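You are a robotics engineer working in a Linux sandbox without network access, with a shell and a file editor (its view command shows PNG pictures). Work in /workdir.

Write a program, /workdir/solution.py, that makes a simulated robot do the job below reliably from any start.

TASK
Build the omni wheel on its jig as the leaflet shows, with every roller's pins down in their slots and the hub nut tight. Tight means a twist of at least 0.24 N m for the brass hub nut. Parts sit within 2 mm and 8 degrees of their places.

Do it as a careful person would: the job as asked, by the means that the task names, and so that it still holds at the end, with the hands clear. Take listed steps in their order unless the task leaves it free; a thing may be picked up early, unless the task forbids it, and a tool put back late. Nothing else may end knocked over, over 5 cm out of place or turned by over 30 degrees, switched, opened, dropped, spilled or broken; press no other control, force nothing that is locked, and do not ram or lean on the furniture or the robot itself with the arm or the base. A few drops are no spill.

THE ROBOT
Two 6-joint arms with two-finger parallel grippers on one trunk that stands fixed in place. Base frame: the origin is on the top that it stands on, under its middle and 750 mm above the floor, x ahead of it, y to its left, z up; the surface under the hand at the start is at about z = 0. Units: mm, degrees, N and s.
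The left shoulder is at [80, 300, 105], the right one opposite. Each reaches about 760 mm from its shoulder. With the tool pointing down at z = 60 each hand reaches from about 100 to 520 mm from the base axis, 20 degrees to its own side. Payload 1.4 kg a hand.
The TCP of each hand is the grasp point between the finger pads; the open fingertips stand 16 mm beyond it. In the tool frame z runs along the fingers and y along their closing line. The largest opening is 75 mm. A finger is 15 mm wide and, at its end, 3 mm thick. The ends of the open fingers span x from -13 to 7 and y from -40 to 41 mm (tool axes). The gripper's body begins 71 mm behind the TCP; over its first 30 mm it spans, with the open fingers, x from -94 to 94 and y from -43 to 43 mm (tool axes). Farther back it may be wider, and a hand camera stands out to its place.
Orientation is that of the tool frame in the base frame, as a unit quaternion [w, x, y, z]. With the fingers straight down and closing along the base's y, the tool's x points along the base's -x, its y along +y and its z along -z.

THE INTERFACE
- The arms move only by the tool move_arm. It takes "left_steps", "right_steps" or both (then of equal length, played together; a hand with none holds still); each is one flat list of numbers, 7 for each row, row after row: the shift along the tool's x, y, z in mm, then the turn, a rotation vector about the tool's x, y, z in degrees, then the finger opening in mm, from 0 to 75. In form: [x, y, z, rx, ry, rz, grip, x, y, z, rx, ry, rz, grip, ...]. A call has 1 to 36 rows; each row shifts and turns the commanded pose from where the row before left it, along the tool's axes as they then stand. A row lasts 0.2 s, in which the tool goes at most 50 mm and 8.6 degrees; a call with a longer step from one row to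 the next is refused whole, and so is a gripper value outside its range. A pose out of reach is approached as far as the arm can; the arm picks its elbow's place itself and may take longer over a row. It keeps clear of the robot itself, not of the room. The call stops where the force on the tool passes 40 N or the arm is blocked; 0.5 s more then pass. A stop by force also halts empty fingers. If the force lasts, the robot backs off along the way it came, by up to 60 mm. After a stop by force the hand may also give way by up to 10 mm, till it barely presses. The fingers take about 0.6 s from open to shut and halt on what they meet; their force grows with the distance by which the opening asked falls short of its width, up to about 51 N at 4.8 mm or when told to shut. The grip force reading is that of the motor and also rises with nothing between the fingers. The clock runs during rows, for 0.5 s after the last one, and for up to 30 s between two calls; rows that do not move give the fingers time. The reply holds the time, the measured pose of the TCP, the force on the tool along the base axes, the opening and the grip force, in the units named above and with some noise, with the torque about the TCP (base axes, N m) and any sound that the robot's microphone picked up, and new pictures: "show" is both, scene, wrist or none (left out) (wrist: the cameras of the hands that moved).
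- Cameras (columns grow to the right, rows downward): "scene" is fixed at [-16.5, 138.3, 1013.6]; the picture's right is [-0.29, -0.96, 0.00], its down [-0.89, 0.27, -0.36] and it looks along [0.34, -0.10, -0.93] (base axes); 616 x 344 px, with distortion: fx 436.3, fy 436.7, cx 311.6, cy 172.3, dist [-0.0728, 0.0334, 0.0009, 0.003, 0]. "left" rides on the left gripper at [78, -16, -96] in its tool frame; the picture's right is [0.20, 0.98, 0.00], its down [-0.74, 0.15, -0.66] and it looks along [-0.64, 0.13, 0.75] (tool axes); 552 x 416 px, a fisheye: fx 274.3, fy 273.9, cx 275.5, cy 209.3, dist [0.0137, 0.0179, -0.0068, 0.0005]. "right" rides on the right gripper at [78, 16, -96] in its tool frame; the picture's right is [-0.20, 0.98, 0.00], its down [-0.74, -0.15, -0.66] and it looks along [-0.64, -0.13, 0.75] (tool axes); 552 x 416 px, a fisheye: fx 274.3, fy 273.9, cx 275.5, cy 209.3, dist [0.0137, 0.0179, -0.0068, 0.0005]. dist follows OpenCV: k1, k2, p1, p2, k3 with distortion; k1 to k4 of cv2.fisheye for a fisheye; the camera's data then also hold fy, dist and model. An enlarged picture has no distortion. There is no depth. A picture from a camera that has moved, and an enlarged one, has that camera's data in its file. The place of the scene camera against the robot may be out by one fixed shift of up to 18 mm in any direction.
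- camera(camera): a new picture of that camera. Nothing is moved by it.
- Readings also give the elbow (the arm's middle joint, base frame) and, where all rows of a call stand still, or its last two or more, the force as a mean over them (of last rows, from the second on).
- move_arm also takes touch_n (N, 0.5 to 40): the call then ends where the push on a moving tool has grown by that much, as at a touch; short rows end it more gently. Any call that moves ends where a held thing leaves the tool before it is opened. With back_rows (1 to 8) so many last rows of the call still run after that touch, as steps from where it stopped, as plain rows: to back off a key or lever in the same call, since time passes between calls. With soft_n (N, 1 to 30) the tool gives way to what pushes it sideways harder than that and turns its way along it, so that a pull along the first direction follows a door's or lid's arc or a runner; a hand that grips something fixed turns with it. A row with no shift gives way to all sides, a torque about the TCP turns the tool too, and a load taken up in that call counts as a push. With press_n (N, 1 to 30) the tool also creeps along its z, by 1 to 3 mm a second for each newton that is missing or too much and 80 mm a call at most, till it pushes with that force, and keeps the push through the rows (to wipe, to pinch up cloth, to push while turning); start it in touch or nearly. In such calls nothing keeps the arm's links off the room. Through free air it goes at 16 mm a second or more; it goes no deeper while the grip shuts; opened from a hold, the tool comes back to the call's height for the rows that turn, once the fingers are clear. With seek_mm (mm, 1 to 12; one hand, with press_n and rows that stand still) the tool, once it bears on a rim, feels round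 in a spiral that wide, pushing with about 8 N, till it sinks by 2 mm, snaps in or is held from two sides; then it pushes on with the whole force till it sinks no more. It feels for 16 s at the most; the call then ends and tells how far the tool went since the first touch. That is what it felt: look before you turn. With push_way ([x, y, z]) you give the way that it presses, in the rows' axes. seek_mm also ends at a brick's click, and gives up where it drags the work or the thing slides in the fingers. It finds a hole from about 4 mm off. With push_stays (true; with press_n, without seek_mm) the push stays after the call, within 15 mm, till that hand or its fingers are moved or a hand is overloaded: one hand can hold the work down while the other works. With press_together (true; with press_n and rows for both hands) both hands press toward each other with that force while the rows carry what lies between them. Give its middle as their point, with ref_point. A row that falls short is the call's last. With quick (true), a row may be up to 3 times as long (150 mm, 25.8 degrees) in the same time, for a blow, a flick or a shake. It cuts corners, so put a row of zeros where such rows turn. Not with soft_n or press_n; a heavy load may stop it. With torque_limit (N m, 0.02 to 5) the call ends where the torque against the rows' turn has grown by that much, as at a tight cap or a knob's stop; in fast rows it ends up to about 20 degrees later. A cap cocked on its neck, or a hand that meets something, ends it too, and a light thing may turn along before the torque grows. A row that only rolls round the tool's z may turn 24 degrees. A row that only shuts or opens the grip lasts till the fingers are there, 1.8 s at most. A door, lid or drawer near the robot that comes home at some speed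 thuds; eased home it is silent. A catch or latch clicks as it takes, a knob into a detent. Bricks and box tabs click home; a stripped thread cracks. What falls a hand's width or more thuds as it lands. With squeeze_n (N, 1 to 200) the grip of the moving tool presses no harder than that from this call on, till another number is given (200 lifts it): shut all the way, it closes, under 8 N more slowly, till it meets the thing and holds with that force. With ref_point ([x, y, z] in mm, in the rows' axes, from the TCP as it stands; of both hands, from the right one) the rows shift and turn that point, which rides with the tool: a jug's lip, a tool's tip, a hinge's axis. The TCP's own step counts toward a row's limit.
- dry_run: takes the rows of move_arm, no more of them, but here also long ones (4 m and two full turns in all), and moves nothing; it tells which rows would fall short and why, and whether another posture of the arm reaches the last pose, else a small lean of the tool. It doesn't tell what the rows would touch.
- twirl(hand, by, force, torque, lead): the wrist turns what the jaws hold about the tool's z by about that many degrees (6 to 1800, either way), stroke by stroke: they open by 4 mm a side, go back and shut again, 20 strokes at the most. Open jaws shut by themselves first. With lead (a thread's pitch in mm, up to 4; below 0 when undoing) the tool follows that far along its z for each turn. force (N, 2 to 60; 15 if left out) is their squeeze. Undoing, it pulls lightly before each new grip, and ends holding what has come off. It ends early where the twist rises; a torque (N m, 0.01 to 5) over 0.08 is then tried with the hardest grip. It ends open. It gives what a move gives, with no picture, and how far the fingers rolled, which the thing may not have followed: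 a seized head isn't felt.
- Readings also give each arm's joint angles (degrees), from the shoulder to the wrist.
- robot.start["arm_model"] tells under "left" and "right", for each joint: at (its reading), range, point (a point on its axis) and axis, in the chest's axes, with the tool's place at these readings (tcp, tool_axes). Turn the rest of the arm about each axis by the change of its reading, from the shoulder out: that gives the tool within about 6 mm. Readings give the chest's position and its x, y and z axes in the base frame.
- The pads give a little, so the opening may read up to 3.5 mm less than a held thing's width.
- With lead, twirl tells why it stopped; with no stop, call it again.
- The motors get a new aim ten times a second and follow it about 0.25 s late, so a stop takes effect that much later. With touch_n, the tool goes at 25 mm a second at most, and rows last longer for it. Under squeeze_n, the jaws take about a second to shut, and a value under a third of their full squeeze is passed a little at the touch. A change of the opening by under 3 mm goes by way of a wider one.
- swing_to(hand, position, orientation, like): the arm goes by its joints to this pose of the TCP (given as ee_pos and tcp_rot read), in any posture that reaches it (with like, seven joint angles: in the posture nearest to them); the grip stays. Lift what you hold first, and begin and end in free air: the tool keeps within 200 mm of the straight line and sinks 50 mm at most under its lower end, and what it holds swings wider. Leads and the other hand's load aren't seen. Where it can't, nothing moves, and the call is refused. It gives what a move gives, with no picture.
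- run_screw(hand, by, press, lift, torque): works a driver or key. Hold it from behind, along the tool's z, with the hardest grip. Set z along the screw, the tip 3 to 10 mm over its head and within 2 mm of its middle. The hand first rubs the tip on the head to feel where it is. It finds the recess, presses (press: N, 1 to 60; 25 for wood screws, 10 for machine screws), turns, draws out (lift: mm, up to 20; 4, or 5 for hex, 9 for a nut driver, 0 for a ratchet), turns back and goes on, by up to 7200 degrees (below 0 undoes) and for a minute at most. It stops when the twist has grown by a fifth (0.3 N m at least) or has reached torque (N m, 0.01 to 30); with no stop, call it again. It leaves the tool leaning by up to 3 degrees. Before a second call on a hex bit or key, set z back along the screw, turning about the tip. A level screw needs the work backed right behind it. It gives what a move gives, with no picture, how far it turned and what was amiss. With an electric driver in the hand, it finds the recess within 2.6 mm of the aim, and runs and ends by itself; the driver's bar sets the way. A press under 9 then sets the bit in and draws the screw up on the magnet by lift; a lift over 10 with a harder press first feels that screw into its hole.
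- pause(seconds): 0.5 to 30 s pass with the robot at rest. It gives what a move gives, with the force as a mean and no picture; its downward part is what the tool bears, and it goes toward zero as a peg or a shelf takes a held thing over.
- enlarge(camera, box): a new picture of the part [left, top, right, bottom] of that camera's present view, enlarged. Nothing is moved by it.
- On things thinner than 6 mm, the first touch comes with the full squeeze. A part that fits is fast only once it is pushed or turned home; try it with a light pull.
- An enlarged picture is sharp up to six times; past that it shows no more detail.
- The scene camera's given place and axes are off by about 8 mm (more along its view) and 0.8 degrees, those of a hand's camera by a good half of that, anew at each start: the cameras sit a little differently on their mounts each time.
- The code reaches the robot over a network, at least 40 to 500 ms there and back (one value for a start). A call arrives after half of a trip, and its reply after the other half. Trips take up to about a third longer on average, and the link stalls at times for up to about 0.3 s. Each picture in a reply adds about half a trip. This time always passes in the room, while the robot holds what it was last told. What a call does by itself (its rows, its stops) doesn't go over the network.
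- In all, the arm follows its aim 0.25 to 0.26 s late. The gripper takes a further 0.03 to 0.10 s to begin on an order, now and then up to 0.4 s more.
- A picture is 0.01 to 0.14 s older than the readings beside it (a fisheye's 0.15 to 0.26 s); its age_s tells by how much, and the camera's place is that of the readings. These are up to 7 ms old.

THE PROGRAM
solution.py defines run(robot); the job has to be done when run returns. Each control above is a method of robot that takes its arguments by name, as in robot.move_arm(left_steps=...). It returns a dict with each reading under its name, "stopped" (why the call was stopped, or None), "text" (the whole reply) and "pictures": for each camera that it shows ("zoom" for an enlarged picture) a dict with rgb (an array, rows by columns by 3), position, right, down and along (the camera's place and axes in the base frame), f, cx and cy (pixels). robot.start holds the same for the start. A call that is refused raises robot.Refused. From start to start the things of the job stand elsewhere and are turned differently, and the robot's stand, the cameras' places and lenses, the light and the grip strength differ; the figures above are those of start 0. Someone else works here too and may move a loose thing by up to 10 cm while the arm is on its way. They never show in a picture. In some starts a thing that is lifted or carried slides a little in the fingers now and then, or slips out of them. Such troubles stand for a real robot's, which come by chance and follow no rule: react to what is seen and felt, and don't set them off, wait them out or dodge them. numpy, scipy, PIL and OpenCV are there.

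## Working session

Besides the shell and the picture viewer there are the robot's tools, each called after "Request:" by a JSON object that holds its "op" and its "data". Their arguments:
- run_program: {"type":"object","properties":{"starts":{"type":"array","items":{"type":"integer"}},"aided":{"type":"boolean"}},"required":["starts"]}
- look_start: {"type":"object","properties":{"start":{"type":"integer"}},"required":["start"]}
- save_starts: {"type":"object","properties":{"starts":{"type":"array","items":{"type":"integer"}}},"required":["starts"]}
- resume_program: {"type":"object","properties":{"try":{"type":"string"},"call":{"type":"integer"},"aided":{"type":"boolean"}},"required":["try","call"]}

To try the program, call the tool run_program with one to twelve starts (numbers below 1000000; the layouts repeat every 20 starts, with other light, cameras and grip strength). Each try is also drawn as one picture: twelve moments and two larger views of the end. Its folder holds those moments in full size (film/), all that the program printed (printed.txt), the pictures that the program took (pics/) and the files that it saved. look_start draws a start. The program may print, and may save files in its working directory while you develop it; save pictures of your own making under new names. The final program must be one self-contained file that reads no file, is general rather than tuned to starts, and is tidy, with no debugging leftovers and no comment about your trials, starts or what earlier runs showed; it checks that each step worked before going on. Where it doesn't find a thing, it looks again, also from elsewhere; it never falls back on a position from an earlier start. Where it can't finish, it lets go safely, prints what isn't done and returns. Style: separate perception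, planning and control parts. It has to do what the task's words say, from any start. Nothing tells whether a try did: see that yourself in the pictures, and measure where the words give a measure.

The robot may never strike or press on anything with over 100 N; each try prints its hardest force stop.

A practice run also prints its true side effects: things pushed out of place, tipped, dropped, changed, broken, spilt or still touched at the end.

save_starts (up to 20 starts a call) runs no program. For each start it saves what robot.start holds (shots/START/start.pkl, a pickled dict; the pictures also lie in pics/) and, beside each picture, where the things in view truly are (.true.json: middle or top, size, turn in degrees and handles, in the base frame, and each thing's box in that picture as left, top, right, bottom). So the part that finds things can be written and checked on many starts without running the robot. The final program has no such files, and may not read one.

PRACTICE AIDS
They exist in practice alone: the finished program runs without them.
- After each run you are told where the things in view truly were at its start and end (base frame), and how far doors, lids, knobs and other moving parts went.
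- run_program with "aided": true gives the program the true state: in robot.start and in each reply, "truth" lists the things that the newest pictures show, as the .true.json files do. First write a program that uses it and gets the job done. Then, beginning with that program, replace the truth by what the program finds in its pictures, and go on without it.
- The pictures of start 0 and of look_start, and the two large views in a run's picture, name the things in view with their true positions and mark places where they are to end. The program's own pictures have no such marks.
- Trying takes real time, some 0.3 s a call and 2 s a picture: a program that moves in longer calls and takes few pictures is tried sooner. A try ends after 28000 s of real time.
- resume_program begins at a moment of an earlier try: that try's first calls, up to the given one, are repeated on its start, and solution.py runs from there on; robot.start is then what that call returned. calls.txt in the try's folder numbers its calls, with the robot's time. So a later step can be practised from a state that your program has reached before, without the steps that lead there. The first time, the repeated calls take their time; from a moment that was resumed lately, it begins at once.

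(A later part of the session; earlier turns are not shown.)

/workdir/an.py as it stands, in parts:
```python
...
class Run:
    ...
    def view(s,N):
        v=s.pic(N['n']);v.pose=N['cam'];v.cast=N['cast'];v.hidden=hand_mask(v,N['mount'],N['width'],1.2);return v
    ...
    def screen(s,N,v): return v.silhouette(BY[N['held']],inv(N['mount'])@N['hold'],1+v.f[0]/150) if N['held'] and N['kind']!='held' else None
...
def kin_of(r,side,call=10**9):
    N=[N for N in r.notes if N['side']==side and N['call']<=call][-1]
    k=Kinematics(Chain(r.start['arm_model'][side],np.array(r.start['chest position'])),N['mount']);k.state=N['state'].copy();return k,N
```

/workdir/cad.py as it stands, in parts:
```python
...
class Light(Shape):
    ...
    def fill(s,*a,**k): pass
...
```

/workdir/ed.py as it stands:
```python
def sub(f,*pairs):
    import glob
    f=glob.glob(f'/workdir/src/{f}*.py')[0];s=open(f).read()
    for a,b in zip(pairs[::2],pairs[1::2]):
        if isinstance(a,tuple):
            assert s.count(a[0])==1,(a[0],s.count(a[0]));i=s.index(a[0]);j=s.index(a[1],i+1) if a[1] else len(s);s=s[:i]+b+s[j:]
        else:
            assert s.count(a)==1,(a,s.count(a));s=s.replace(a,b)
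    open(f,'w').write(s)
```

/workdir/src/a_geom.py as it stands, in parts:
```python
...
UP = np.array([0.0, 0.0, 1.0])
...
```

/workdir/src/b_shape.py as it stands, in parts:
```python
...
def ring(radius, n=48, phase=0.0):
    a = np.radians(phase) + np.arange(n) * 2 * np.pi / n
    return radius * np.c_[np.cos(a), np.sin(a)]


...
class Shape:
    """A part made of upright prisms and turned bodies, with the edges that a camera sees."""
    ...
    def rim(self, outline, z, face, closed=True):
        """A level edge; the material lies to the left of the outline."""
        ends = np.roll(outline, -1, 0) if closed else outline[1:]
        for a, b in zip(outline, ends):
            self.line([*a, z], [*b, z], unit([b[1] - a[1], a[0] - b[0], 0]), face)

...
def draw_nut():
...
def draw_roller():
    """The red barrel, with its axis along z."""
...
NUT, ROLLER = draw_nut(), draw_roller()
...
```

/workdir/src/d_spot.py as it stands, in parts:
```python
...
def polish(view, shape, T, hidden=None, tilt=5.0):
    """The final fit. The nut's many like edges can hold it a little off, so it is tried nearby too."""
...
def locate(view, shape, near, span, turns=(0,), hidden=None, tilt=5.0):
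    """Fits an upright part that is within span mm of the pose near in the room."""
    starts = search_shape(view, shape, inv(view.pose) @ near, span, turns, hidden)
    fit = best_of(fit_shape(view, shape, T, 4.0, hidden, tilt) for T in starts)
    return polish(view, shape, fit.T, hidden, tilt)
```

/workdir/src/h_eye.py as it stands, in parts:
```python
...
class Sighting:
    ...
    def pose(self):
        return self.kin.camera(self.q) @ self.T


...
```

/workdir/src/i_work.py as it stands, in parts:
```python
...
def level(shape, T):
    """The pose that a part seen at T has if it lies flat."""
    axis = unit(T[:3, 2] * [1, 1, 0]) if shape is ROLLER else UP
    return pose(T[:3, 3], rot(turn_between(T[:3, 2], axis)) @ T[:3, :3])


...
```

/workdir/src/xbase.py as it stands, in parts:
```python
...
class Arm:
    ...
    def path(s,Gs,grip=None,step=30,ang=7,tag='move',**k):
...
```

```bash
cd /workdir && cat src/g_arm.py; cat an.py brief.sh seg.sh; ls; ./brief.sh '028*'
```

```text
# =============================================================================
# Control: one arm
# =============================================================================


class Trouble(Exception):
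    """A step didn't work; it may be tried again."""


class Missing(Trouble):
    """This hand doesn't find the part or doesn't reach it; the other may."""


class Arm:
    """Drives an arm by its joints, whose friction makes each trail its aim by a learnt angle."""

    RUN_UP = np.array([2.0, 4.8, 3.4, -3.2, 3.0, 3.0])  # every precise stop is made from this side
    USUAL_LAG = {1: np.array([0.4, 0.9, 0.8, 0.8, 0.7, 0.7]),
                 -1: np.array([-0.4, -1.3, -0.7, -0.8, -0.7, -0.7])}
    EASE = (0.7, 1.1, 1.1, 0.8, 0.55, 0.36, 0.22, 0.12, 0.05, 0)

    def __init__(self, robot, side):
        self.robot, self.side = robot, side
        self.chain = Chain(robot.start["arm_model"][side], np.array(robot.start["chest position"]))
        self.lag = dict(self.USUAL_LAG)
        self.stops_here = 0
        self.fixed = False  # whether what the fingers hold must stay where it is
        self._read(robot.pause(seconds=0.5))
        self.grip = float(np.clip(self.width, 0, 75))
        self.wide = View(robot.camera(camera=side)["pictures"][side])
        self.kin = Kinematics(self.chain, inv(self.chain.tool(self.q)) @ self.wide.read)
        self.finger_margin, self.cast = 10.0, colour_cast(self.wide)
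        self.stretched = False  # steps near the arm's full stretch fall a little short
        self.reset_aim(self.q)

    # --- readings

    def _read(self, reply):
        self.reply = reply
        q = np.array(reply[self.side + "_joint angles"])[JOINTS]
        J = self.chain.rates(q)[:3]  # the position has finer digits than the angles
        miss = reply[self.side + "_ee_pos"] - self.chain.tool(q)[:3, 3]
        self.q = q + J.T @ np.linalg.solve(J @ J.T + 16 * np.eye(3), miss)
        self.width = reply[self.side + "_grip_width"]

    @property
    def twist(self):
        """How hard, in N m, the tool is held back from turning clockwise."""
        return self.reply[self.side + "_moment"][2]

    @property
    def tool(self):
        return self.kin.tool(self.q)

    def _view(self, picture):
        view = View(picture)
        view.pose, view.cast = self.kin.camera(self.q), self.cast
        view.hidden = hand_mask(view, self.kin.mount, self.width, self.finger_margin)
        return view

    def picture(self):
        return self._view(self.robot.camera(camera=self.side)["pictures"][self.side])

    def enlarged(self, points):
        """A picture that just takes in these points of the room."""
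        X = apply(inv(self.kin.camera(self.q)), points)
        xy = np.clip(X[:, :2] / np.maximum(X[:, 2:], 20), -1.1, 1.1)
        xs, ys = np.linspace(xy.min(0), xy.max(0), 3).T
        grid = self.wide.project([[(x, y, 1) for x in xs] for y in ys])
        low = np.array([grid[:, 0, 0].max(), grid[0, :, 1].max()])
        high = np.array([grid[:, 2, 0].min(), grid[2, :, 1].min()])
        half = np.maximum((high - low) / 2, 44)
        middle = np.clip((low + high) / 2, 20, self.wide.size - 20)
        box = np.r_[np.maximum(middle - half, 0), np.minimum(middle + half, self.wide.size)]
        reply = self.robot.enlarge(camera=self.side, box=[int(v) for v in box])
        return self._view(reply["pictures"]["zoom"])

    # --- moves

    def reset_aim(self, aim):
        """Sets the aim outright, close to where the arm is, so that steps can be reckoned from it."""
        self.aim = np.clip(aim, self.chain.low + 0.5, self.chain.high - 0.5)
        T = self.chain.tool(self.aim)
        self._read(self.robot.swing_to(
            hand=self.side, position=T[:3, 3].tolist(), like=np.insert(self.aim, 2, 0).tolist(),
            orientation=np.roll(Rotation.from_matrix(T[:3, :3]).as_quat(), 1).tolist()))
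        self.stretched = False

    def _send(self, rows, **options):
        self._read(self.robot.move_arm(**{self.side + "_steps": np.ravel(rows).tolist()}, **options))
        return self.reply["stopped"]

    def _back_out(self):
        """After a stop the aim isn't known: goes up by plain steps and sets it anew."""
        if self.fixed:
            self.grip = min(75.0, self.width + 20)
            self._send([[0, 0, 0, 0, 0, 0, self.grip]] * 3)
        T = self.chain.tool(self.q)
        up = T[:3, :3].T @ unit(UP - 0.6 * T[:3, 2]) * np.clip(125 - T[2, 3], 0, 70) / 6
        self._send([[*up, 0, 0, 0, self.grip]] * 6)
        self.reset_aim(self.q)

    def play(self, aims, still=2, **options):
        """Sends the aim through these joint angles, a row for each unless the step is too long."""
        rows, here = [], self.chain.tool(self.aim)
        for aim in aims:
            aim = np.clip(aim, self.chain.low + 0.5, self.chain.high - 0.5)
            whole = inv(here) @ self.chain.tool(aim)
            n = 1 + int(max(norm(whole[:3, 3]) / 36, norm(rotvec(whole)) / 7.2,
                            abs(aim - self.aim).max() / 9))
            for q in np.linspace(self.aim, aim, n + 1)[1:]:
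                step = inv(here) @ self.chain.tool(q)
                here = here @ step
                if norm(step[:3, 3]) > 49 or norm(rotvec(step)) > 8.5:
                    half = pose(step[:3, 3] / 2, rot(rotvec(step) / 2))
                    rows.append([*half[:3, 3], *rotvec(half), self.grip])
                    step = inv(half) @ step
                rows.append([*step[:3, 3], *rotvec(step), self.grip])
            self.aim = aim
            self.stretched |= aim[ELBOW] < 55
        rows += [[0, 0, 0, 0, 0, 0, self.grip]] * still
        for first in range(0, len(rows), 36):
            stopped = self._send(rows[first:first + 36], **options)
            if stopped:
                self._back_out()
                raise Trouble(f"the {self.side} arm stopped: {stopped}")

    def set_grip(self, opening, squeeze=None):
        self.grip = float(opening)
        self.play([], still=6 if squeeze else 2, **({"squeeze_n": squeeze} if squeeze else {}))

    def led(self, path):
        """Aims that lead each joint along the path by as much as it trails."""
        aims, last, lead = [], self.q, np.clip(self.aim - self.q, self.lag[-1], self.lag[1])
        for q in path:
            lead = np.select([q - last > 0.05, q - last < -0.05], [self.lag[1], self.lag[-1]], lead)
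            aims.append(q + lead)
            last = q
        return aims

    def follow(self, path, **options):
        self.play(self.led(path), **options)

    def settle(self, q, via=()):
        """Comes to rest at q with every joint's friction and play taken up the same way."""
        ways = np.sign(self.RUN_UP)
        aim = q + np.where(ways > 0, self.lag[1], self.lag[-1])
        aims = self.led(via) + [aim - self.RUN_UP * k for k in self.EASE]
        if self.stretched or min(a[ELBOW] for a in aims) < 55:
            self.play(aims[:len(via) + 2], still=0)
            self.reset_aim(self.aim)
            aims = aims[len(via) + 3:]
        self.play(aims)
        dbg('    settle', self.side, len(via), self.q - q, self.aim - self.q, (self.tool - self.kin.tool(q))[:3, 3])
        if abs(self.q - q).max() > 4:
            self._back_out()
            raise Trouble(f"the {self.side} arm didn't get where it was sent")
        self.stops_here += 1
        change = self.aim - self.q - (aim - q)
        change /= max(1, abs(change).max() / 1.5) * min(self.stops_here + 1, 4)
        for way in (1, -1):  # a load shifts both lags of a lifting joint; elsewhere it's friction
            lag = self.lag[way] + change * np.where(ways == way, 1, [-1, 0.8, 0.8, 0.8, -0.5, -1])
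            self.lag[way] = np.clip(lag, self.USUAL_LAG[way] - 1.5, self.USUAL_LAG[way] + 1.5)

    def swing_shoulder(self, angle, pace=0.7):
        """Raises or lowers the tool by the shoulder alone: friction holds the other joints."""
        aim = self.aim.copy()
        aim[SHOULDER] = angle + self.lag[1 if angle > self.q[SHOULDER] else -1][SHOULDER]
        self.play(np.linspace(self.aim, aim, 2 + int(abs(aim - self.aim).max() / pace))[1:])

    def slack_aim(self):
        return self.q + (self.lag[1] + self.lag[-1]) / 2

    def relax(self, first=BASE):
        """Takes the push of that joint and the later ones off whatever the tool touches."""
        self.play([np.r_[self.aim[:first], self.slack_aim()[first:]]], still=1)

    def nudge(self, turns):
        """Turns the wrist slowly, as far as a light push takes it, while the arm keeps its aim."""
        friction = (self.lag[1] - self.lag[-1])[PITCH:] / 2
        start = self.slack_aim()[PITCH:] + friction * np.clip(turns / 0.2, -1, 1)
        self.play([np.r_[self.aim[:PITCH], wrist] for wrist in np.linspace(start, start + turns, 6)])
        self.relax(PITCH)

    def line_to(self, q, good=lambda: True, pace=18):
        """Goes straight to a precise stop, and takes a new run-up while that isn't good."""
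        start = q - self.RUN_UP / 2
        far = norm((self.kin.tool(start) - self.tool)[:3, 3]) > 30
        self.settle(q, straight(self.kin, self.q, start, pace) if far else [])
        for _ in range(6):
            if not good():
                self.settle(q)

    def rise(self):
        top = overhead(self.kin, self.q)
        if self.tool[2, 3] < TRAVEL - 8:
            path = straight(self.kin, self.q, top, 5)
            self.follow(path[:4] + path[4:-1:4] + [top], still=0)

    def travel(self, q):
        """Goes up and over to the place above q."""
        self.rise()
        top, self.stops_here = overhead(self.kin, q), 0
        self.settle(top, crossing(self.kin, self.q, top))

from cad import *
import sys,os
for f in sorted(glob.glob('src/[d-w]_*.py')): exec(open(f).read())
dbg=lambda *a:print(*[round(float(x),2) if isinstance(x,(float,np.floating)) else x for x in a]);note=lambda *a,**k:0
BY={v:k for k,v in NAMES.items()}
class Run:
    def __init__(s,d):
        s.d=sorted(glob.glob(f'runs/{d}'))[-1];s.start,s.log,s.notes=ld(s.d+'/rec.pkl');s.files=[f for f in sorted(glob.glob(s.d+'/pics/*.png'),key=lambda f:int(f.split('/')[-1].split('_')[0])) if '/000_' not in f]
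    def pic(s,n):
        f=s.files[n-1];p=dict([list(c['pictures'].values())[0] for _,_,c in s.log if isinstance(c,dict) and c['pictures']][n-1]);p['rgb']=cv2.imread(f)[...,::-1];return View(p)
    def view(s,N):
        v=s.pic(N['n']);v.pose=N['cam'];v.cast=N['cast'];v.hidden=hand_mask(v,N['mount'],N['width'],1.2);return v
    def shape(s,N): return BY.get(N['shape']) or draw_wheel([BY[p] for p in N['parts']],N['rollers'])
    def screen(s,N,v): return v.silhouette(BY[N['held']],inv(N['mount'])@N['hold'],1+v.f[0]/150) if N['held'] and N['kind']!='held' else None
    def draw(s,n,k=1):
        v=s.pic(n);im=cv2.resize(v.rgb,None,fx=k,fy=k,interpolation=cv2.INTER_CUBIC)
        for N in s.notes:
            if N['n']==n and 'shape' in N:
                v=s.view(N);overlay(v,s.shape(N),N['T'],s.screen(N,v),im,k,(0,255,255) if N['kind']=='held' else (0,255,0))
        cv2.putText(im,str(n),(3,18),0,.6,(255,255,0),2);return im
if __name__=='__main__':
    r=Run(sys.argv[1]);ns=sys.argv[2:]
    ims=[r.pic(int(n[1:])).rgb if n[0]=='r' else r.draw(int(n)) for n in ns]
    mont(ims,min(len(ims),3 if len(ims)<10 else 4),'v/a.png',1 if len(ims)<7 else .75)
def kin_of(r,side,call=10**9):
    N=[N for N in r.notes if N['side']==side and N['call']<=call][-1]
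    k=Kinematics(Chain(r.start['arm_model'][side],np.array(r.start['chest position'])),N['mount']);k.state=N['state'].copy();return k,N
#!/bin/sh
# one line per trouble, and a count of what was placed
cd /workdir; date
for d in $(ls -d runs/${1}); do echo "== $d placed: $(grep -c PLACED $d/printed.txt) lowered: $(grep -c LOWERED $d/printed.txt)"
grep 'AGAIN\|TROUBLE\|^trying\|^Stopped\|^The wheel\|^the \|!!\|Error\|File ' $d/printed.txt | awk '/TROUBLE/{sub(/ TROUBLE/,"");printf "%s ",$0;next}{sub(/^trying again: /,"");print}' | cut -c1-170; done
#!/bin/sh
# seg.sh run from to [exclude]
cd /workdir; d=$(ls -d runs/$1 | tail -1)
awk -v a=$2 -v b=$3 'match($0,/^\[c[0-9]+/){c=substr($0,3,RLENGTH-2)+0} c>=a&&c<=b' $d/printed.txt | grep -v "${4:-settle}" | sed 's/  */ /g; s/\[ /[/g; s/ \]/]/g; s/ t[0-9]*\]/]/; s/a roller/R/; s/\([0-9]\.[0-9]\)[0-9]\([] ]\)/\1\2/g' | cut -c1-170 | grep -v '^ *$'
a2.py
aim.py
an.py
brief.sh
cad.py
dev.py
e1.py
ed.py
fake.py
mk.sh
pics
runs
seg.sh
shots
show.sh
solution.py
src
start0
t.py
t1.py
t10.py
t11.py
t12.py
t2.py
t3.py
t4.py
t5.py
t6.py
t7.py
t8.py
t9.py
tw.py
v
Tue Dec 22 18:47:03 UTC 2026
== runs/028_start1 placed: 17 lowered: 18
[c685 p169 t1350] AGAIN the brass hub nut can't be fitted as it is held
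[c685 p169 t1350] the brass hub nut can't be fitted as it is held
The wheel is built and its nut is tight.
== runs/028_start10 placed: 16 lowered: 16
The wheel is built and its nut is tight.
== runs/028_start12 placed: 17 lowered: 16
[c102 p35 t228] a roller isn't where it was
The wheel is built and its nut is tight.
== runs/028_start14 placed: 16 lowered: 16
The wheel is built and its nut is tight.
== runs/028_start2 placed: 17 lowered: 23
[c310 p93 t649] the blue middle plate isn't where it was
[c622 p192 t1294] AGAIN the brass hub nut doesn't go in
The wheel is built and its nut is tight.
== runs/028_start3 placed: 17 lowered: 16
The wheel is built and its nut is tight.
== runs/028_start7 placed: 16 lowered: 16
The wheel is built and its nut is tight.
== runs/028_start9 placed: 15 lowered: 15
[c593 p178 t1260] AGAIN the brass hub nut can't be fitted as it is held
[c593 p178 t1260] the brass hub nut can't be fitted as it is held
   !! 619 move_arm ['stopped in row 10 (left hand): the held thing left the tool; the commanded pose is now the measured one']
[c621 p184 t1328] the left arm stopped: stopped in row 10 (left hand): the held thing left the tool; the commanded pose is now the measured one
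[c646 p196 t1383] the brass hub nut isn't where it was
[c659 p204 t1415] the brass hub nut isn't where it was
[c672 p212 t1448] the brass hub nut isn't where it was
[c685 p220 t1482] the brass hub nut isn't where it was
[c698 p228 t1515] the brass hub nut isn't where it was
[c711 p236 t1548] the brass hub nut isn't where it was
Stopped: gave up on the brass hub nut. Not done: the brass hub nut.
```

```bash
cd /workdir && ./seg.sh '028*t9' 585 650; cat cad.py | head -60; ls runs/028_start9; cat fake.py | head -50
```

```text
[c586 p178] see the brass hub nut 0.7 194.1 [612.8 438.1 1.0] d [-0.9 -0.1 -0.3] tilt 0.1 yaw -2.34
[c591 p178] gripped 34.8 23.2 [4.6 0. 18.6]
[c593 p178] AGAIN the brass hub nut can't be fitted as it is held
[c593 p178] TROUBLE
trying again: the brass hub nut can't be fitted as it is held
[c605 p179] see the brass hub nut 0.2 53.6 [272.5 47.5 48.3] d [-1.1 -8.9 -18.1] tilt 0.0 yaw 31.81
[c605 p179] see the brass hub nut 0.3 65.7 [264.3 62.2 92.1] d [-9.2 5.8 16.6] tilt 0.1 yaw 58.15
[c607 p180] see wheel 0.7 1298.2 [272.8 55.5 -0.3] d [-0.7 -0.6 0.0] tilt 0.5 yaw 42.2
[c610 p182] see the brass hub nut 0.8 311.7 [370.3 297.8 4.2] d [-1.8 -0.6 2.2] tilt 0.3 yaw 5.32
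[c612 p183] see the brass hub nut 0.8 316.8 [370.1 297.4 3.8] d [-0.1 -0.3 -0.3] tilt 0.4 yaw 5.28
[c614 p184] see the brass hub nut 0.8 272.8 [370.3 297.6 4.1] d [0.2 0.1 0.3] tilt 0.3 yaw 5.24
[c617 p184] gripped 34.9 23.4 [-0.9 0. 17.9]
 !! 619 move_arm ['stopped in row 10 (left hand): the held thing left the tool; the commanded pose is now the measured one']
[c621 p184] TROUBLE
trying again: the left arm stopped: stopped in row 10 (left hand): the held thing left the tool; the commanded pose is now the measured one
[c630 p185] see the brass hub nut 0.2 60.7 [272.7 47.2 47.9] d [-0.6 -8.8 -18.5] tilt 0.0 yaw 34.28
[c630 p185] see the brass hub nut 0.4 110.6 [261.5 63.2 97.5] d [-11.8 7.1 22.0] tilt 0.1 yaw 61.9
[c632 p186] see wheel 0.7 1299.2 [273.1 55.6 -0.2] d [0.2 0.1 0.0] tilt 0.5 yaw 42.18
[c635 p188] see the brass hub nut 0.6 170.2 [367.2 249.7 -10.5] d [2.2 -2.3 -12.5] tilt 0.0 yaw -7.96
[c636 p189] see the brass hub nut 0.4 110.7 [565. 19.1 1.3] d [-7.8 -2.9 -0.6] tilt 0.0 yaw -1.1
[c639 p191] see the brass hub nut 0.5 224.4 [364.2 251.7 0.1] d [-0.9 0.3 -1.8] tilt 0.2 yaw 0.22
[c640 p192] see the brass hub nut 0.4 121.2 [541.1 198.2 -5.3] d [-2.1 -2.9 -7.3] tilt 0.1 yaw -6.5
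[c641 p193] see the brass hub nut 0.3 98.6 [607.8 98.6 -0.9] d [2.1 3.2 -2.9] tilt 0.0 yaw -0.29
[c644 p195] see the brass hub nut 0.6 179.0 [364.2 251.1 2.0] d [-1.2 -0.0 0.0] tilt 0.1 yaw -0.12
[c646 p196] see the brass hub nut 0.6 230.0 [364.2 251.5 0.2] d [0.0 0.3 -1.8] tilt 0.0 yaw -9.84
[c646 p196] TROUBLE
trying again: the brass hub nut isn't where it was
[c648 p197] see the brass hub nut 0.2 60.4 [272.8 47.3 47.7] d [-0.6 -8.7 -18.7] tilt 0.0 yaw 31.16
[c648 p197] see the brass hub nut 0.5 111.6 [261.6 63.6 97.4] d [-11.8 7.5 21.9] tilt 0.0 yaw 51.43
[c650 p198] see wheel 0.7 1305.6 [272.8 55.7 -0.4] d [-0.2 0.0 -0.1] tilt 0.5 yaw 42.14
from dev import *
for f in ('a_geom','b_shape','c_view'): exec(open(f'src/{f}.py').read())
def spoke(g,slots,R=None,gap=None,w=None):
    R=R or g['R'];gap=gap or g['gap'];w=w or g['w']
    u,v=heading(30)[:2],heading(-60)[:2]
    neck=(gap+w*np.sin(np.pi/3))*2
    half=[[np.sqrt(g['Rb']**2-w*w),w],[neck,w]]
    if slots:
        a,b=g['Rr']-g['sw'],g['Rr']+g['sw']
        half+=[a*u+gap*v,a*u+g['sd']*v,b*u+g['sd']*v,b*u+gap*v]
    end=30-np.degrees(np.arcsin(gap/R))
    half+=[R*heading(a)[:2] for a in np.linspace(end,0,4)[:-1]]
    half=np.array(half)
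    return np.vstack([half*[1,-1],[[R,0]],half[::-1]])
def spokes(S,g,phase,z0,z1,slots,**k):
    for plain,cut in zip(sixfold(spoke(g,False,**k),phase),sixfold(spoke(g,slots,**k),phase)):
        S.fill(plain,z0,z1-5 if slots else z1); S.fill(cut,z0,z1)
        S.rim(cut,z1,UP,False);S.rim(plain,z0,-UP,False);S.corners(plain[1:-1],z0,z1)
def hexpost(S,af,z0,z1,z2,af2):
    S.fill(hexagon(af),z0,z1);S.fill(hexagon(af2),z1,z2)
    S.rim(hexagon(af),z0,UP*0+1e-3*UP);S.corners(hexagon(af),z0,z1);S.rim(hexagon(af),z1,UP);S.rim(hexagon(af2),z2,UP)
def hexhole(S,af,z1):
    S.fill(hexagon(af),-1,z1+1,True);S.rim(hexagon(af)[::-1],z1,UP);S.rim(hexagon(af)[::-1],0,-UP)
def build(name,g,cls=Shape):
    if name=='hub':
        S=cls(0,60,59);spokes(S,g,0,0,g['h'],True);S.disc(g['Rb'],0,g['hb']);hexpost(S,g['af'],g['hb'],g['z1'],g['z2'],g['af2']);S.disc(g['rs'],g['z2'],g['z3'])
    if name=='middle':
        S=cls(0,22,59);spokes(S,g,0,0,g['t'],False,R=g['R2'],gap=g['gap2'],w=g['w2']);spokes(S,g,30,g['z0'],g['h'],True);S.disc(g['Rb'],0,g['hb']);hexhole(S,g['af'],g['hb'])
    if name=='cover':
        S=cls(0,14,59);spokes(S,g,30,0,g['t'],False);S.disc(g['Rb'],0,g['hb']);hexhole(S,g['af'],g['hb'])
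    if name=='wheel':
        S=cls(0,26,62);S.disc(g['R'],0,g['h']);S.spacing=.6;hexpost(S,g['af'],g['h'],g['z1'],g['z2'],g['af2'])
    return S
def overlay(view,shape,T,hidden=None,img=None,s=2,col=(0,255,0)):
    if img is None: img=cv2.resize(view.rgb,None,fx=s,fy=s,interpolation=cv2.INTER_CUBIC)
    P,px,n,o=drawn_edges(view,shape,T,hidden)
    for p,k in zip(px,o): cv2.circle(img,tuple(np.int32(np.rint(((p+.5)*s-.5)*8))),8 if s>1 else 4,col if k else (255,255,0),-1,cv2.LINE_AA,3)
    return img
G0=dict(R=59,Rb=21.5,w=3.5,gap=18,Rr=51,sw=2.6,sd=23)
GS=dict(hub=dict(G0,h=14,hb=14,af=18,z1=47,z2=49,af2=15,rs=4,z3=60),middle=dict(G0,t=3,z0=11,h=22,hb=22,af=18.6,R2=59,gap2=18,w2=3.5),
  cover=dict(R=59,Rb=21.5,w=3.5,gap=18,t=3,hb=14,af=18.6),wheel=dict(R=61.5,h=14,af=10,z1=24,z2=26,af2=8))
from scipy.spatial import cKDTree
class Light(Shape):
    CELL=32
    def fill(s,*a,**k): pass
def bundle(name,g,views,Ts,fixed,reaches=(2.5,2,1.5,1,1,.7,.5,.4,.3,.3),bld=build):
    keys=[k for k in g if k not in fixed];g={k:v+(0 if k in fixed else .0013) for k,v in g.items()}
    for rmm in reaches:
        S=bld(name,g);tree=cKDTree(S.edges[:,:3])
        dP=np.array([(bld(name,dict(g,**{k:g[k]+1e-6}),Light).edges[:,:3]-S.edges[:,:3])*1e6 for k in keys])
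        n=len(keys)+6*len(views);H=np.eye(n)*.05;b=np.zeros(n)
        for i,(v,T) in enumerate(zip(views,Ts)):
            P,px,nr,o=drawn_edges(v,S,T);d,ix=tree.query(P);m=d<1e-9;P,px,nr,ix=P[m],px[m],nr[m],ix[m]
            reach=max(2,rmm*v.f[0]/T[2,3]);off,cl=edges_across(v.tone,px,nr,np.ceil(reach))
            sc=cl*np.exp(-.5*(off/(reach/2))**2);be=sc.argmax(1);r=np.arange(len(P));gap=off[r,be];w=sc[r,be]
            X=apply(T,P);pull=np.stack([((v.project(X+.01*a)-px)*nr).sum(1)*100 for a in T[:3,:3].T],1)
            J=np.zeros((len(P),n));J[:,:len(keys)]=(dP[:,ix]*pull).sum(2).T;J[:,len(keys)+6*i:len(keys)+6*i+6]=np.c_[pull,np.radians(np.cross(P,pull))]
            H+=(J.T*w)@J;b+=(J.T*w)@gap
        s=np.linalg.solve(H,b)
        for k,x in zip(keys,s): g[k]+=x
calls.txt
film
film.png
pics
printed.txt
rec.pkl
solution.py
from dev import *
import solution as S
class Fake:
    class Refused(Exception): pass
    def __init__(s):
        s.start=dict(ld('shots/0/start.pkl'),replay=1);s.K={d:S.Kinematics(S.Chain(s.start['arm_model'][d],np.array(s.start['chest position'])),np.eye(4)) for d in ('left','right')};s.q={d:k.chain.home for d,k in s.K.items()}
    def rep(s,p={}):
        r=dict(stopped=None,text='t:',pictures=p)
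        for d,q in s.q.items(): r.update({d+'_joint angles':np.insert(q,2,0),d+'_ee_pos':s.K[d].tool(q)[:3,3],d+'_grip_width':75})
        return r
    def pause(s,**k): return s.rep()
    def swing_to(s,hand,like,**k): s.q[hand]=np.array(like)[S.JOINTS];return s.rep()
    def camera(s,camera): return s.rep({camera:s.start['pictures'][camera]})
    def move_arm(s,**k):
        for d in s.q:
            for r in np.reshape(k.get(d+'_steps',[]),(-1,7)): s.q[d]=s.K[d].joints(s.K[d].tool(s.q[d])@S.pose(r[:3],S.rot(r[3:6])),s.q[d]);s.low=min(getattr(s,'low',999),s.K[d].tool(s.q[d])[2,3])
        return s.rep()
f=Fake();S.run(f);print('lowest',f.low)
```

```bash
cd /workdir && grep -l "left the tool\|has left the fingers" runs/*/printed.txt; grep -c "gripped" runs/0[12]*/printed.txt | awk -F: '{s+=$2} END {print s}'; grep -B3 -A1 "left the tool" runs/0[12]*/printed.txt | grep -v settle | cut -c1-200 | head -40; python3 -c "
from an import *
r=Run('028*t9');k,N=kin_of(r,'left');print(k.chain.low,k.chain.high,k.chain.foot)
for i in range(615,621):
    n,a,c=r.log[i];print(i+1,n,{x:y for x,y in a.items() if 'steps' not in x},c.get('t'),c.get('left_ee_pos'),c.get('left_grip_width'),c.get('left_grip_force'), [l for l in c['text'].split(chr(10)) if 'sound' in l or 'hear' in l])
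"
```

```text
runs/028_start9/printed.txt
252
runs/028_start9/printed.txt-[c614 p184 t1312]   see the brass hub nut 0.84 272.82 [370.36 297.68   4.12] d [0.23 0.18 0.32] tilt 0.36 yaw 5.24
runs/028_start9/printed.txt-[c617 p184 t1320] gripped 34.9 23.4 [-0.93  0.   17.91]
runs/028_start9/printed.txt:   !! 619 move_arm ['stopped in row 10 (left hand): the held thing left the tool; the commanded pose is now the measured one']
runs/028_start9/printed.txt-[c621 p184 t1328] TROUBLE
runs/028_start9/printed.txt:trying again: the left arm stopped: stopped in row 10 (left hand): the held thing left the tool; the commanded pose is now the measured one
[-148.  -88.   17.  -88.    2. -118.] [173. 118. 175.  88. 178. 118.] [ 59.9 300.1   0. ]
616 move_arm {} 1316.7 [364.3, 305.9, 21.9] 51.5 0.1 []
617 move_arm {'squeeze_n': 25} 1319.5 [364.2, 306.0, 22.0] 34.9 23.4 []
618 move_arm {} 1321.5 [365.8, 305.4, 26.6] 34.9 23.4 []
619 move_arm {} 1325.0 [364.4, 305.7, 130.1] 9.5 0.0 []
620 move_arm {} 1326.8 [364.5, 305.8, 130.1] 0.0 14.2 []
621 swing_to {'hand': 'left', 'position': [364.4379580634969, 305.79594288892713, 130.1368887966245], 'like': [0.4990371743631477, 17.713146974286673, 0.0, 83.09290207616617, 80.08188070514436, 92.5005052530831, -1.5002204073335357], 'orientation': [-0.007919952348340278, 0.017576955020296815, 0.99957817605267, 0.02172084174778376]} 1327.6 [364.5, 305.8, 130.1] 0.0 14.3 []
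```

```bash
cd /workdir && cp -r src src_028 && cat > /tmp/e.py <<'E'
import sys;sys.path.insert(0,'/workdir')
from ed import sub
sub('b_',('def draw_nut():','def draw_roller'),'''def draw_nut(upright):
    """A knurled disc with a collar under it."""
    def z(height):
        return height if upright else 14 - height

    shape, top = Shape(0, 14, 18, period=10.0, spacing=0.7), UP if upright else -UP
    knurl = ring(1, 72) * np.tile([1, 0.966], 36)[:, None]
    for outline, z0, z1 in ((18 * knurl, 4.7, 12.9), (17 * knurl, 3.5, 14), (ring(15.6), 0, 3.5)):
        shape.fill(outline, *sorted([z(z0), z(z1)]))
    for outline, height in ((18 * knurl, 12.9), (17 * knurl, 14), (ring(5.3, 44)[::-1], 14)):
        shape.rim(outline, z(height), top)
    for outline, height in ((18 * knurl, 4.7), (ring(15.6, 140), 0), (ring(11, 96)[::-1], 0),
                            (ring(6.6, 56)[::-1], 0)):
        shape.rim(outline, z(height), -top)
    return shape


''',
'NUT, ROLLER = draw_nut(), draw_roller()','NUT, UPTURNED_NUT, ROLLER = draw_nut(True), draw_nut(False), draw_roller()\nNUTS = (NUT, UPTURNED_NUT)',
'NUT: "the brass hub nut", ROLLER: "a roller"}','NUT: "the brass hub nut", ROLLER: "a roller",\n         UPTURNED_NUT: "the upturned hub nut"}')
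sub('d_s','2 if shape is NUT else 0','2 if shape in NUTS else 0')
E
python3 /tmp/e.py; cat > t13.py <<'E'
from an import *
for run in ('028*t9','028*t1','028*t2','028*t14'):
    r=Run(run);c=0
    for N in r.notes:
        if N.get('shape')=='the brass hub nut':
            v=r.view(N);h=r.screen(N,v);T0=v.pose@N['T']
            if N['kind']=='held':
                f=polish(v,NUT,N['T']);print(run,N['n'],'held',round(f.support,2),int(f.score),((v.pose@f.T)-T0)[:3,3].round(1),(((v.pose@f.T)-T0)[:2,2]*57).round(1))
            elif N['n']<200 or run!='028*t9':
                fs=[locate(v,S,level(NUT,N['near']),8,(-4,0,4),h,.3) for S in NUTS]
                print(run,N['n'],'see',T0[:3,3].round(0),*[(round(float(f.support),2),int(f.score),((v.pose@f.T)-T0)[:3,3].round(1).tolist()) for f in fs])
E
python3 t13.py
```

```text
028*t9 172 see [668. 101.   0.] (0.55, 132, [-11.1, 4.3, 3.6]) (0.42, 151, [-5.7, -1.5, 4.2])
028*t9 174 see [544. 197.  -8.] (0.43, 136, [8.4, 2.5, -2.7]) (0.29, 105, [-15.3, 15.7, 18.6])
028*t9 175 see [613. 437.   1.] (0.93, 324, [1.0, 0.4, -0.7]) (0.58, 130, [1.3, -0.3, -0.0])
028*t9 176 see [614. 438.  -1.] (0.95, 336, [-1.2, -1.0, 1.0]) (0.56, 123, [-1.0, -0.2, 1.2])
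028*t9 177 see [614. 438.   1.] (0.78, 295, [-0.5, 0.0, 0.5]) (0.38, 76, [0.2, -0.2, 1.1])
028*t9 178 see [613. 438.   1.] (0.71, 253, [0.0, 0.0, -0.0]) (0.47, 84, [-0.3, -0.1, 0.9])
028*t9 179 see [273.  48.  48.] (0.41, 79, [10.6, 6.2, 11.2]) (0.29, 69, [3.1, 16.3, 11.4])
028*t9 179 see [264.  62.  92.] (0.52, 122, [-4.4, 1.8, 9.7]) (0.23, 58, [8.6, -9.6, -25.9])
028*t9 182 see [370. 298.   4.] (0.99, 341, [-0.1, -0.0, 0.1]) (0.56, 198, [-0.1, -0.0, 3.7])
028*t9 183 see [370. 297.   4.] (1.0, 354, [-0.2, -0.0, 0.3]) (0.68, 230, [-0.2, -0.0, 3.9])
028*t9 184 see [370. 298.   4.] (0.87, 319, [-0.1, -0.0, -0.0]) (0.53, 175, [-0.2, -0.0, 3.8])
028*t9 185 see [273.  47.  48.] (0.4, 85, [10.7, 6.2, 10.9]) (0.27, 71, [4.7, 15.5, 9.7])
028*t9 185 see [262.  63.  98.] (0.58, 124, [-2.1, 1.3, 5.2]) (0.24, 61, [11.4, -10.7, -31.1])
028*t9 188 see [367. 250. -11.] (0.87, 271, [-3.1, 1.9, 10.5]) (0.96, 411, [-3.2, 1.9, 14.4])
028*t9 189 see [565.  19.   1.] (0.45, 133, [-4.3, 5.0, 3.7]) (0.41, 137, [-0.1, 0.9, 1.2])
028*t9 191 see [364. 252.   0.] (0.76, 252, [0.0, -0.0, -0.2]) (0.91, 405, [0.1, -0.1, 3.4])
028*t9 192 see [541. 198.  -5.] (0.46, 145, [-0.3, 0.2, 0.2]) (0.43, 131, [4.5, -2.8, -2.5])
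028*t9 193 see [608.  99.  -1.] (0.5, 146, [16.6, -8.3, -10.7]) (0.42, 121, [14.7, -7.9, -8.6])
028*t9 195 see [364. 251.   2.] (0.63, 171, [-5.9, 2.4, 7.2]) (0.95, 386, [-1.0, 0.4, 2.6])
028*t9 196 see [364. 252.   0.] (0.81, 272, [0.3, -0.0, -0.4]) (0.99, 431, [0.1, 0.0, 3.4])
028*t9 197 see [273.  47.  48.] (0.41, 83, [10.5, 6.3, 11.2]) (0.27, 71, [3.1, 16.4, 11.3])
028*t9 197 see [262.  64.  97.] (0.62, 122, [-2.1, 1.2, 5.2]) (0.23, 59, [11.4, -10.9, -31.4])
028*t1 166 see [609. 368.   1.] (0.94, 337, [0.3, 0.0, -0.2]) (0.61, 142, [-4.1, -0.7, 3.8])
028*t1 167 see [609. 367.  -1.] (0.96, 334, [0.0, 0.0, -0.0]) (0.59, 143, [2.1, 1.7, -1.2])
028*t1 168 see [611. 368.  -1.] (0.81, 302, [-0.5, 0.0, 0.6]) (0.45, 94, [0.8, -0.4, 0.5])
028*t1 169 see [609. 368.   2.] (0.78, 282, [-0.2, -0.0, 0.1]) (0.47, 90, [-0.4, -0.0, 1.2])
028*t1 170 see [378.  91.  63.] (0.37, 69, [-1.3, 0.0, 2.8]) (0.29, 86, [-11.3, 3.3, -1.3])
028*t1 170 see [369.  87.  71.] (0.46, 99, [-12.8, 3.7, 24.7]) (0.24, 55, [3.4, 0.3, -4.1])
028*t1 173 see [365. 322.   4.] (0.99, 348, [0.0, -0.0, -0.1]) (0.55, 195, [0.0, -0.0, 3.3])
028*t1 174 see [365. 322.   4.] (0.99, 353, [-0.0, -0.0, -0.0]) (0.63, 221, [-0.1, -0.0, 3.7])
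028*t1 175 see [365. 323.   4.] (0.92, 330, [-0.1, -0.0, -0.0]) (0.58, 186, [-0.2, -0.1, 3.7])
028*t1 176 held 0.94 274 [-0.1  0.5  0.5] [ 0.  -0.5]
028*t1 177 held 0.89 246 [-0.2  0.5  0.5] [ 0.1 -0.5]
028*t1 178 held 0.92 250 [-0.2  0.5  0.5] [ 0.2 -0.5]
028*t1 179 held 0.89 245 [-0.1  0.5  0.4] [-0.1 -0.6]
028*t1 180 see [371.  87.  67.] (0.85, 309, [-0.0, 0.0, -0.0]) (0.69, 216, [-0.1, 0.0, 3.7])
028*t2 180 see [393. 380.   3.] (0.98, 355, [-0.0, -0.0, 0.0]) (0.41, 131, [-11.7, -3.7, 13.8])
028*t2 181 see [394. 381.   4.] (0.99, 349, [-0.0, -0.0, -0.0]) (0.61, 214, [-0.1, -0.0, 3.6])
028*t2 182 see [394. 380.   4.] (0.94, 330, [-0.0, 0.0, -0.1]) (0.59, 183, [-0.1, 0.0, 3.7])
028*t2 183 held 0.94 270 [-0.1  0.1  0.2] [ 0.1 -0.2]
028*t2 184 held 0.89 247 [-0.4  0.5  0.6] [ 0.6 -0.6]
028*t2 185 held 0.9 249 [-0.3  0.4  0.5] [ 0.3 -0.5]
028*t2 186 held 0.92 250 [-0.1  0.1  0.1] [ 0.1 -0.2]
028*t2 187 held 0.91 246 [-0.4  0.5  0.5] [ 0.4 -0.8]
028*t2 188 held 0.89 242 [-0.2  0.2  0.2] [ 0.3 -0.4]
028*t2 189 held 0.88 244 [-0.2  0.4  0.4] [ 0.2 -0.6]
028*t2 190 held 0.88 242 [-0.5 -0.1 -0.2] [1.6 0.2]
028*t2 191 held 0.9 239 [-0.5  0.   0.1] [1.6 0.2]
028*t2 192 held 0.91 244 [-0.3  0.4  0.4] [ 0.4 -0.5]
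028*t2 193 held 0.96 271 [-0.1  0.2  0.2] [ 0.1 -0.3]
028*t2 194 held 0.93 255 [-0.2  0.3  0.3] [ 0.2 -0.3]
028*t2 195 held 0.94 255 [-0.2  0.3  0.4] [ 0.2 -0.4]
028*t2 196 held 0.94 253 [-0.1  0.1  0.1] [ 0.2 -0.2]
028*t2 197 see [164. 115.  67.] (0.81, 303, [0.0, -0.0, -0.1]) (0.58, 166, [1.6, -1.2, -1.2])
028*t14 160 see [424. 158.   2.] (0.97, 366, [0.3, -0.2, -0.3]) (0.41, 166, [-13.6, 10.1, 13.4])
028*t14 161 see [424. 157.   0.] (0.8, 305, [-0.0, 0.0, -0.1]) (0.57, 198, [-0.0, 0.0, 3.5])
028*t14 162 see [424. 157.   0.] (0.89, 308, [0.0, -0.1, -0.1]) (0.43, 89, [0.4, -0.8, 0.3])
028*t14 163 held 0.92 236 [-0.4  0.6  0.4] [ 0.3 -0.3]
028*t14 164 held 0.94 256 [ 0.3 -0.4 -0.4] [-0.1  0.3]
028*t14 165 held 0.93 242 [ 0.1 -0.2 -0.2] [-0.1  0.1]
028*t14 166 see [436.  47.  67.] (0.98, 375, [-0.1, 0.0, 0.1]) (0.54, 114, [0.7, -0.9, 0.1])
```

```bash
cd /workdir && cat src/x9.py; head -30 src/xbase.py; ls runs | sed 's/_start.*//' | uniq -c | tr '\n' ' '; sed -n 618,623p runs/028_start9/calls.txt | cut -c1-150
```

```text
def run(robot):
    arm = Arm(robot, "right")
    def swing(aim):
        T = arm.chain.tool(aim); arm.aim = aim.copy()
        arm._read(robot.swing_to(hand="right", position=T[:3, 3].tolist(), like=np.insert(aim, 2, 0).tolist(), orientation=np.roll(Rotation.from_matrix(T[:3, :3]).as_quat(), 1).tolist()))
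    for q in (np.array([0., 46, 40, 78, 90, 20]), np.array([0., 49, 32, 78, 90, 20]), np.array([0., 22, 80, 78, 90, 20])):
        arm.play([q])
        for mode in ("rows", "sync+rows", "rows+swing.3", "rows+swing.12", "swings"):
            swing(q); out = []; t0 = arm.reply['t']
            for k in range(7):
                a = q + np.random.uniform(-.3, .3, 6)
                if mode == "sync+rows": swing(arm.aim)
                if mode in ("rows", "sync+rows"): arm.play([a - arm.RUN_UP * k for k in arm.EASE])
                elif mode == "swings": swing(a - arm.RUN_UP); swing(a)
                else:
                    arm.play([a - arm.RUN_UP * k for k in arm.EASE[:6 if mode.endswith('3') else 8]], still=0); swing(a)
                out.append(np.r_[a - arm.q, (arm.chain.tool(a) - arm.chain.tool(arm.q))[:3, 3]])
            print(q[2], mode, round((arm.reply['t'] - t0) / 7, 1), np.mean(out, 0), np.std(out, 0))
import numpy as np, cv2, pickle, time
from scipy.spatial.transform import Rotation as Rot
np.set_printoptions(precision=2,suppress=True,linewidth=170)
def rot(v): return Rot.from_rotvec(np.radians(np.asarray(v,float))).as_matrix()
def rotvec(R): return Rot.from_matrix(R[:3,:3]).as_rotvec(degrees=True)
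def pose(p=(0,0,0),R=None):
    T=np.eye(4);T[:3,3]=p
    if R is not None: T[:3,:3]=R
    return T
inv=np.linalg.inv
def app(T,P): return np.asarray(P,float)@T[:3,:3].T+T[:3,3]
DOWN=np.diag([-1.,1,-1])
J6=[0,1,3,4,5,6]
class Chain:
    def __init__(s,m,chest):
        s.q0=np.array(m['at'])[J6]; s.P=np.array(m['point'])[J6]+chest
        A=np.array(m['axis'])[J6]; s.A=A/np.linalg.norm(A,axis=1)[:,None]
        s.lim=np.array(m['range'])[J6]
        s.T0=pose(np.array(m['tcp'])+chest,Rot.from_matrix(np.array(m['tool_axes']).T).as_matrix())
    def fk(s,q,jac=False):
        T=np.eye(4);ax=[];pt=[]
        Rs=rot(s.A*(q-s.q0)[:,None])
        for j in range(6):
            ax.append(T[:3,:3]@s.A[j]);pt.append(app(T,s.P[j]))
            T=T@pose(s.P[j]-Rs[j]@s.P[j],Rs[j])
        T=T@s.T0
        if not jac: return T
        ax=np.array(ax)
        return T,np.vstack([np.radians(np.cross(ax,T[:3,3]-np.array(pt))).T,ax.T])
    def ik(s,G,q):
      1 002       1 003       1 004       1 005       1 006       8 007       1 008       1 009       1 010       1 011       1 012       1 013       1 014       1 015       1 016       1 017       2 018       2 019       1 020       1 021       1 022       1 023       1 024       2 025       4 026       1 027       8 028 618 1321.5 s move_arm
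619 1325.0 s move_arm
620 1326.8 s move_arm
621 1327.6 s swing_to
622 1331.4 s move_arm
623 1335.5 s move_arm
```

View /workdir/runs/028_start9/film.png

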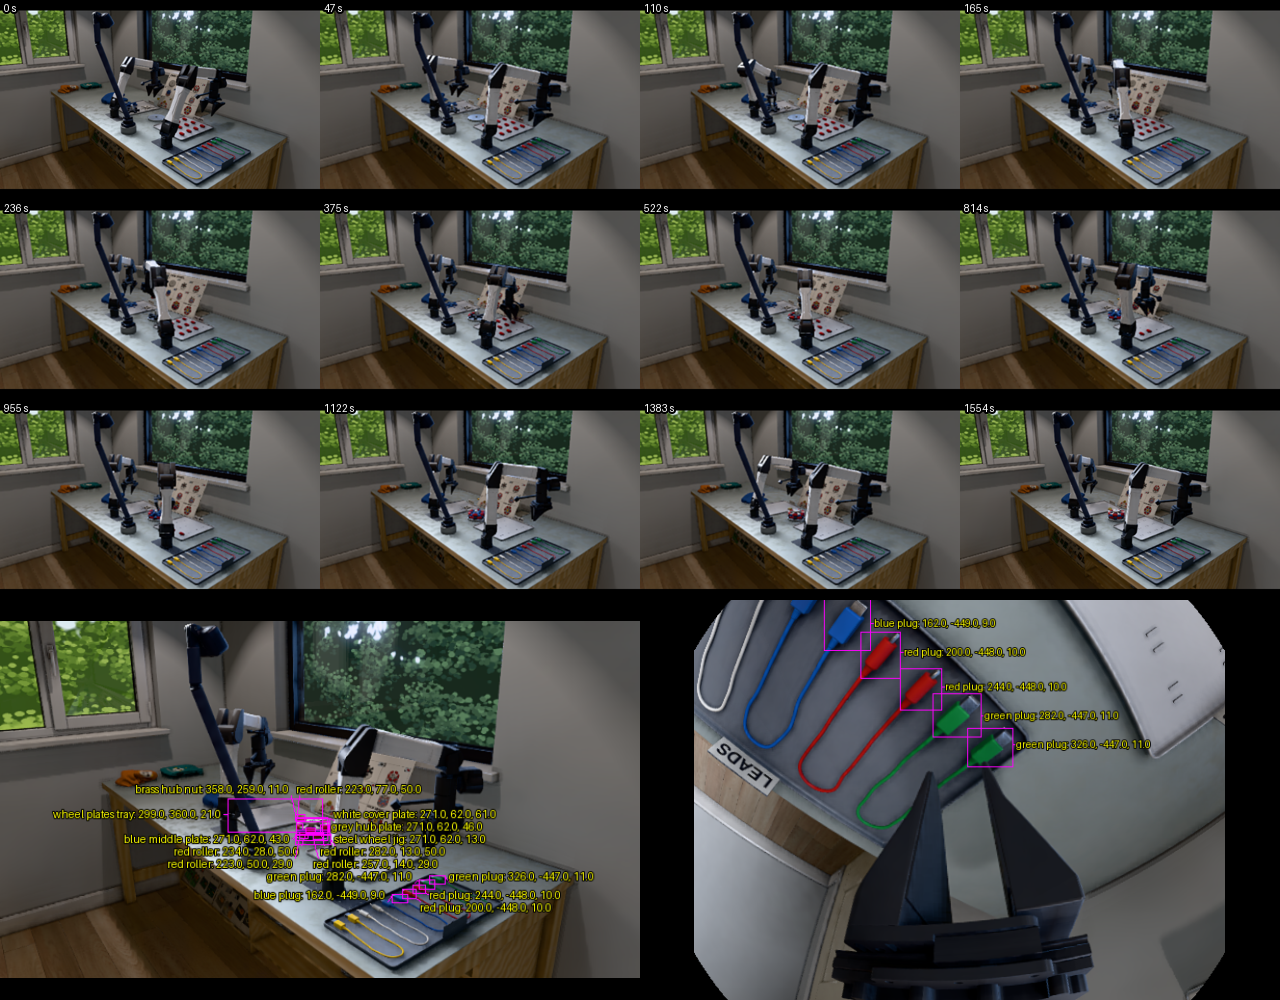

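```bash
cd /workdir && python3 -c "
import json,glob
for s in (9,1,6,0):
    f=glob.glob(f'shots/{s}/**/*scene*.true.json',recursive=True)[0];d=json.load(open(f))
    d=d if isinstance(d,list) else d.get('things',d)
    for t in d:
        if 'tray' in str(t.get('name','')) or 'nut' in str(t.get('name','')): print(s,{k:v for k,v in t.items() if k!='box'})
"; python3 an.py '028*t9' r176 r178 r181 r187 r190 r194
```

```text
9 {'name': 'wheel plates tray', 'centre': [299.0, 372.0, 21.0], 'size': [280.0, 300.0, 41.0], 'yaw': -94.0, 'tilt': 0, 'foot_top_z': [0.0, 41.0]}
9 {'name': 'rollers tray', 'centre': [310.0, -175.0, 21.0], 'size': [280.0, 300.0, 41.0], 'yaw': -90.0, 'tilt': 0, 'foot_top_z': [0.0, 41.0]}
```

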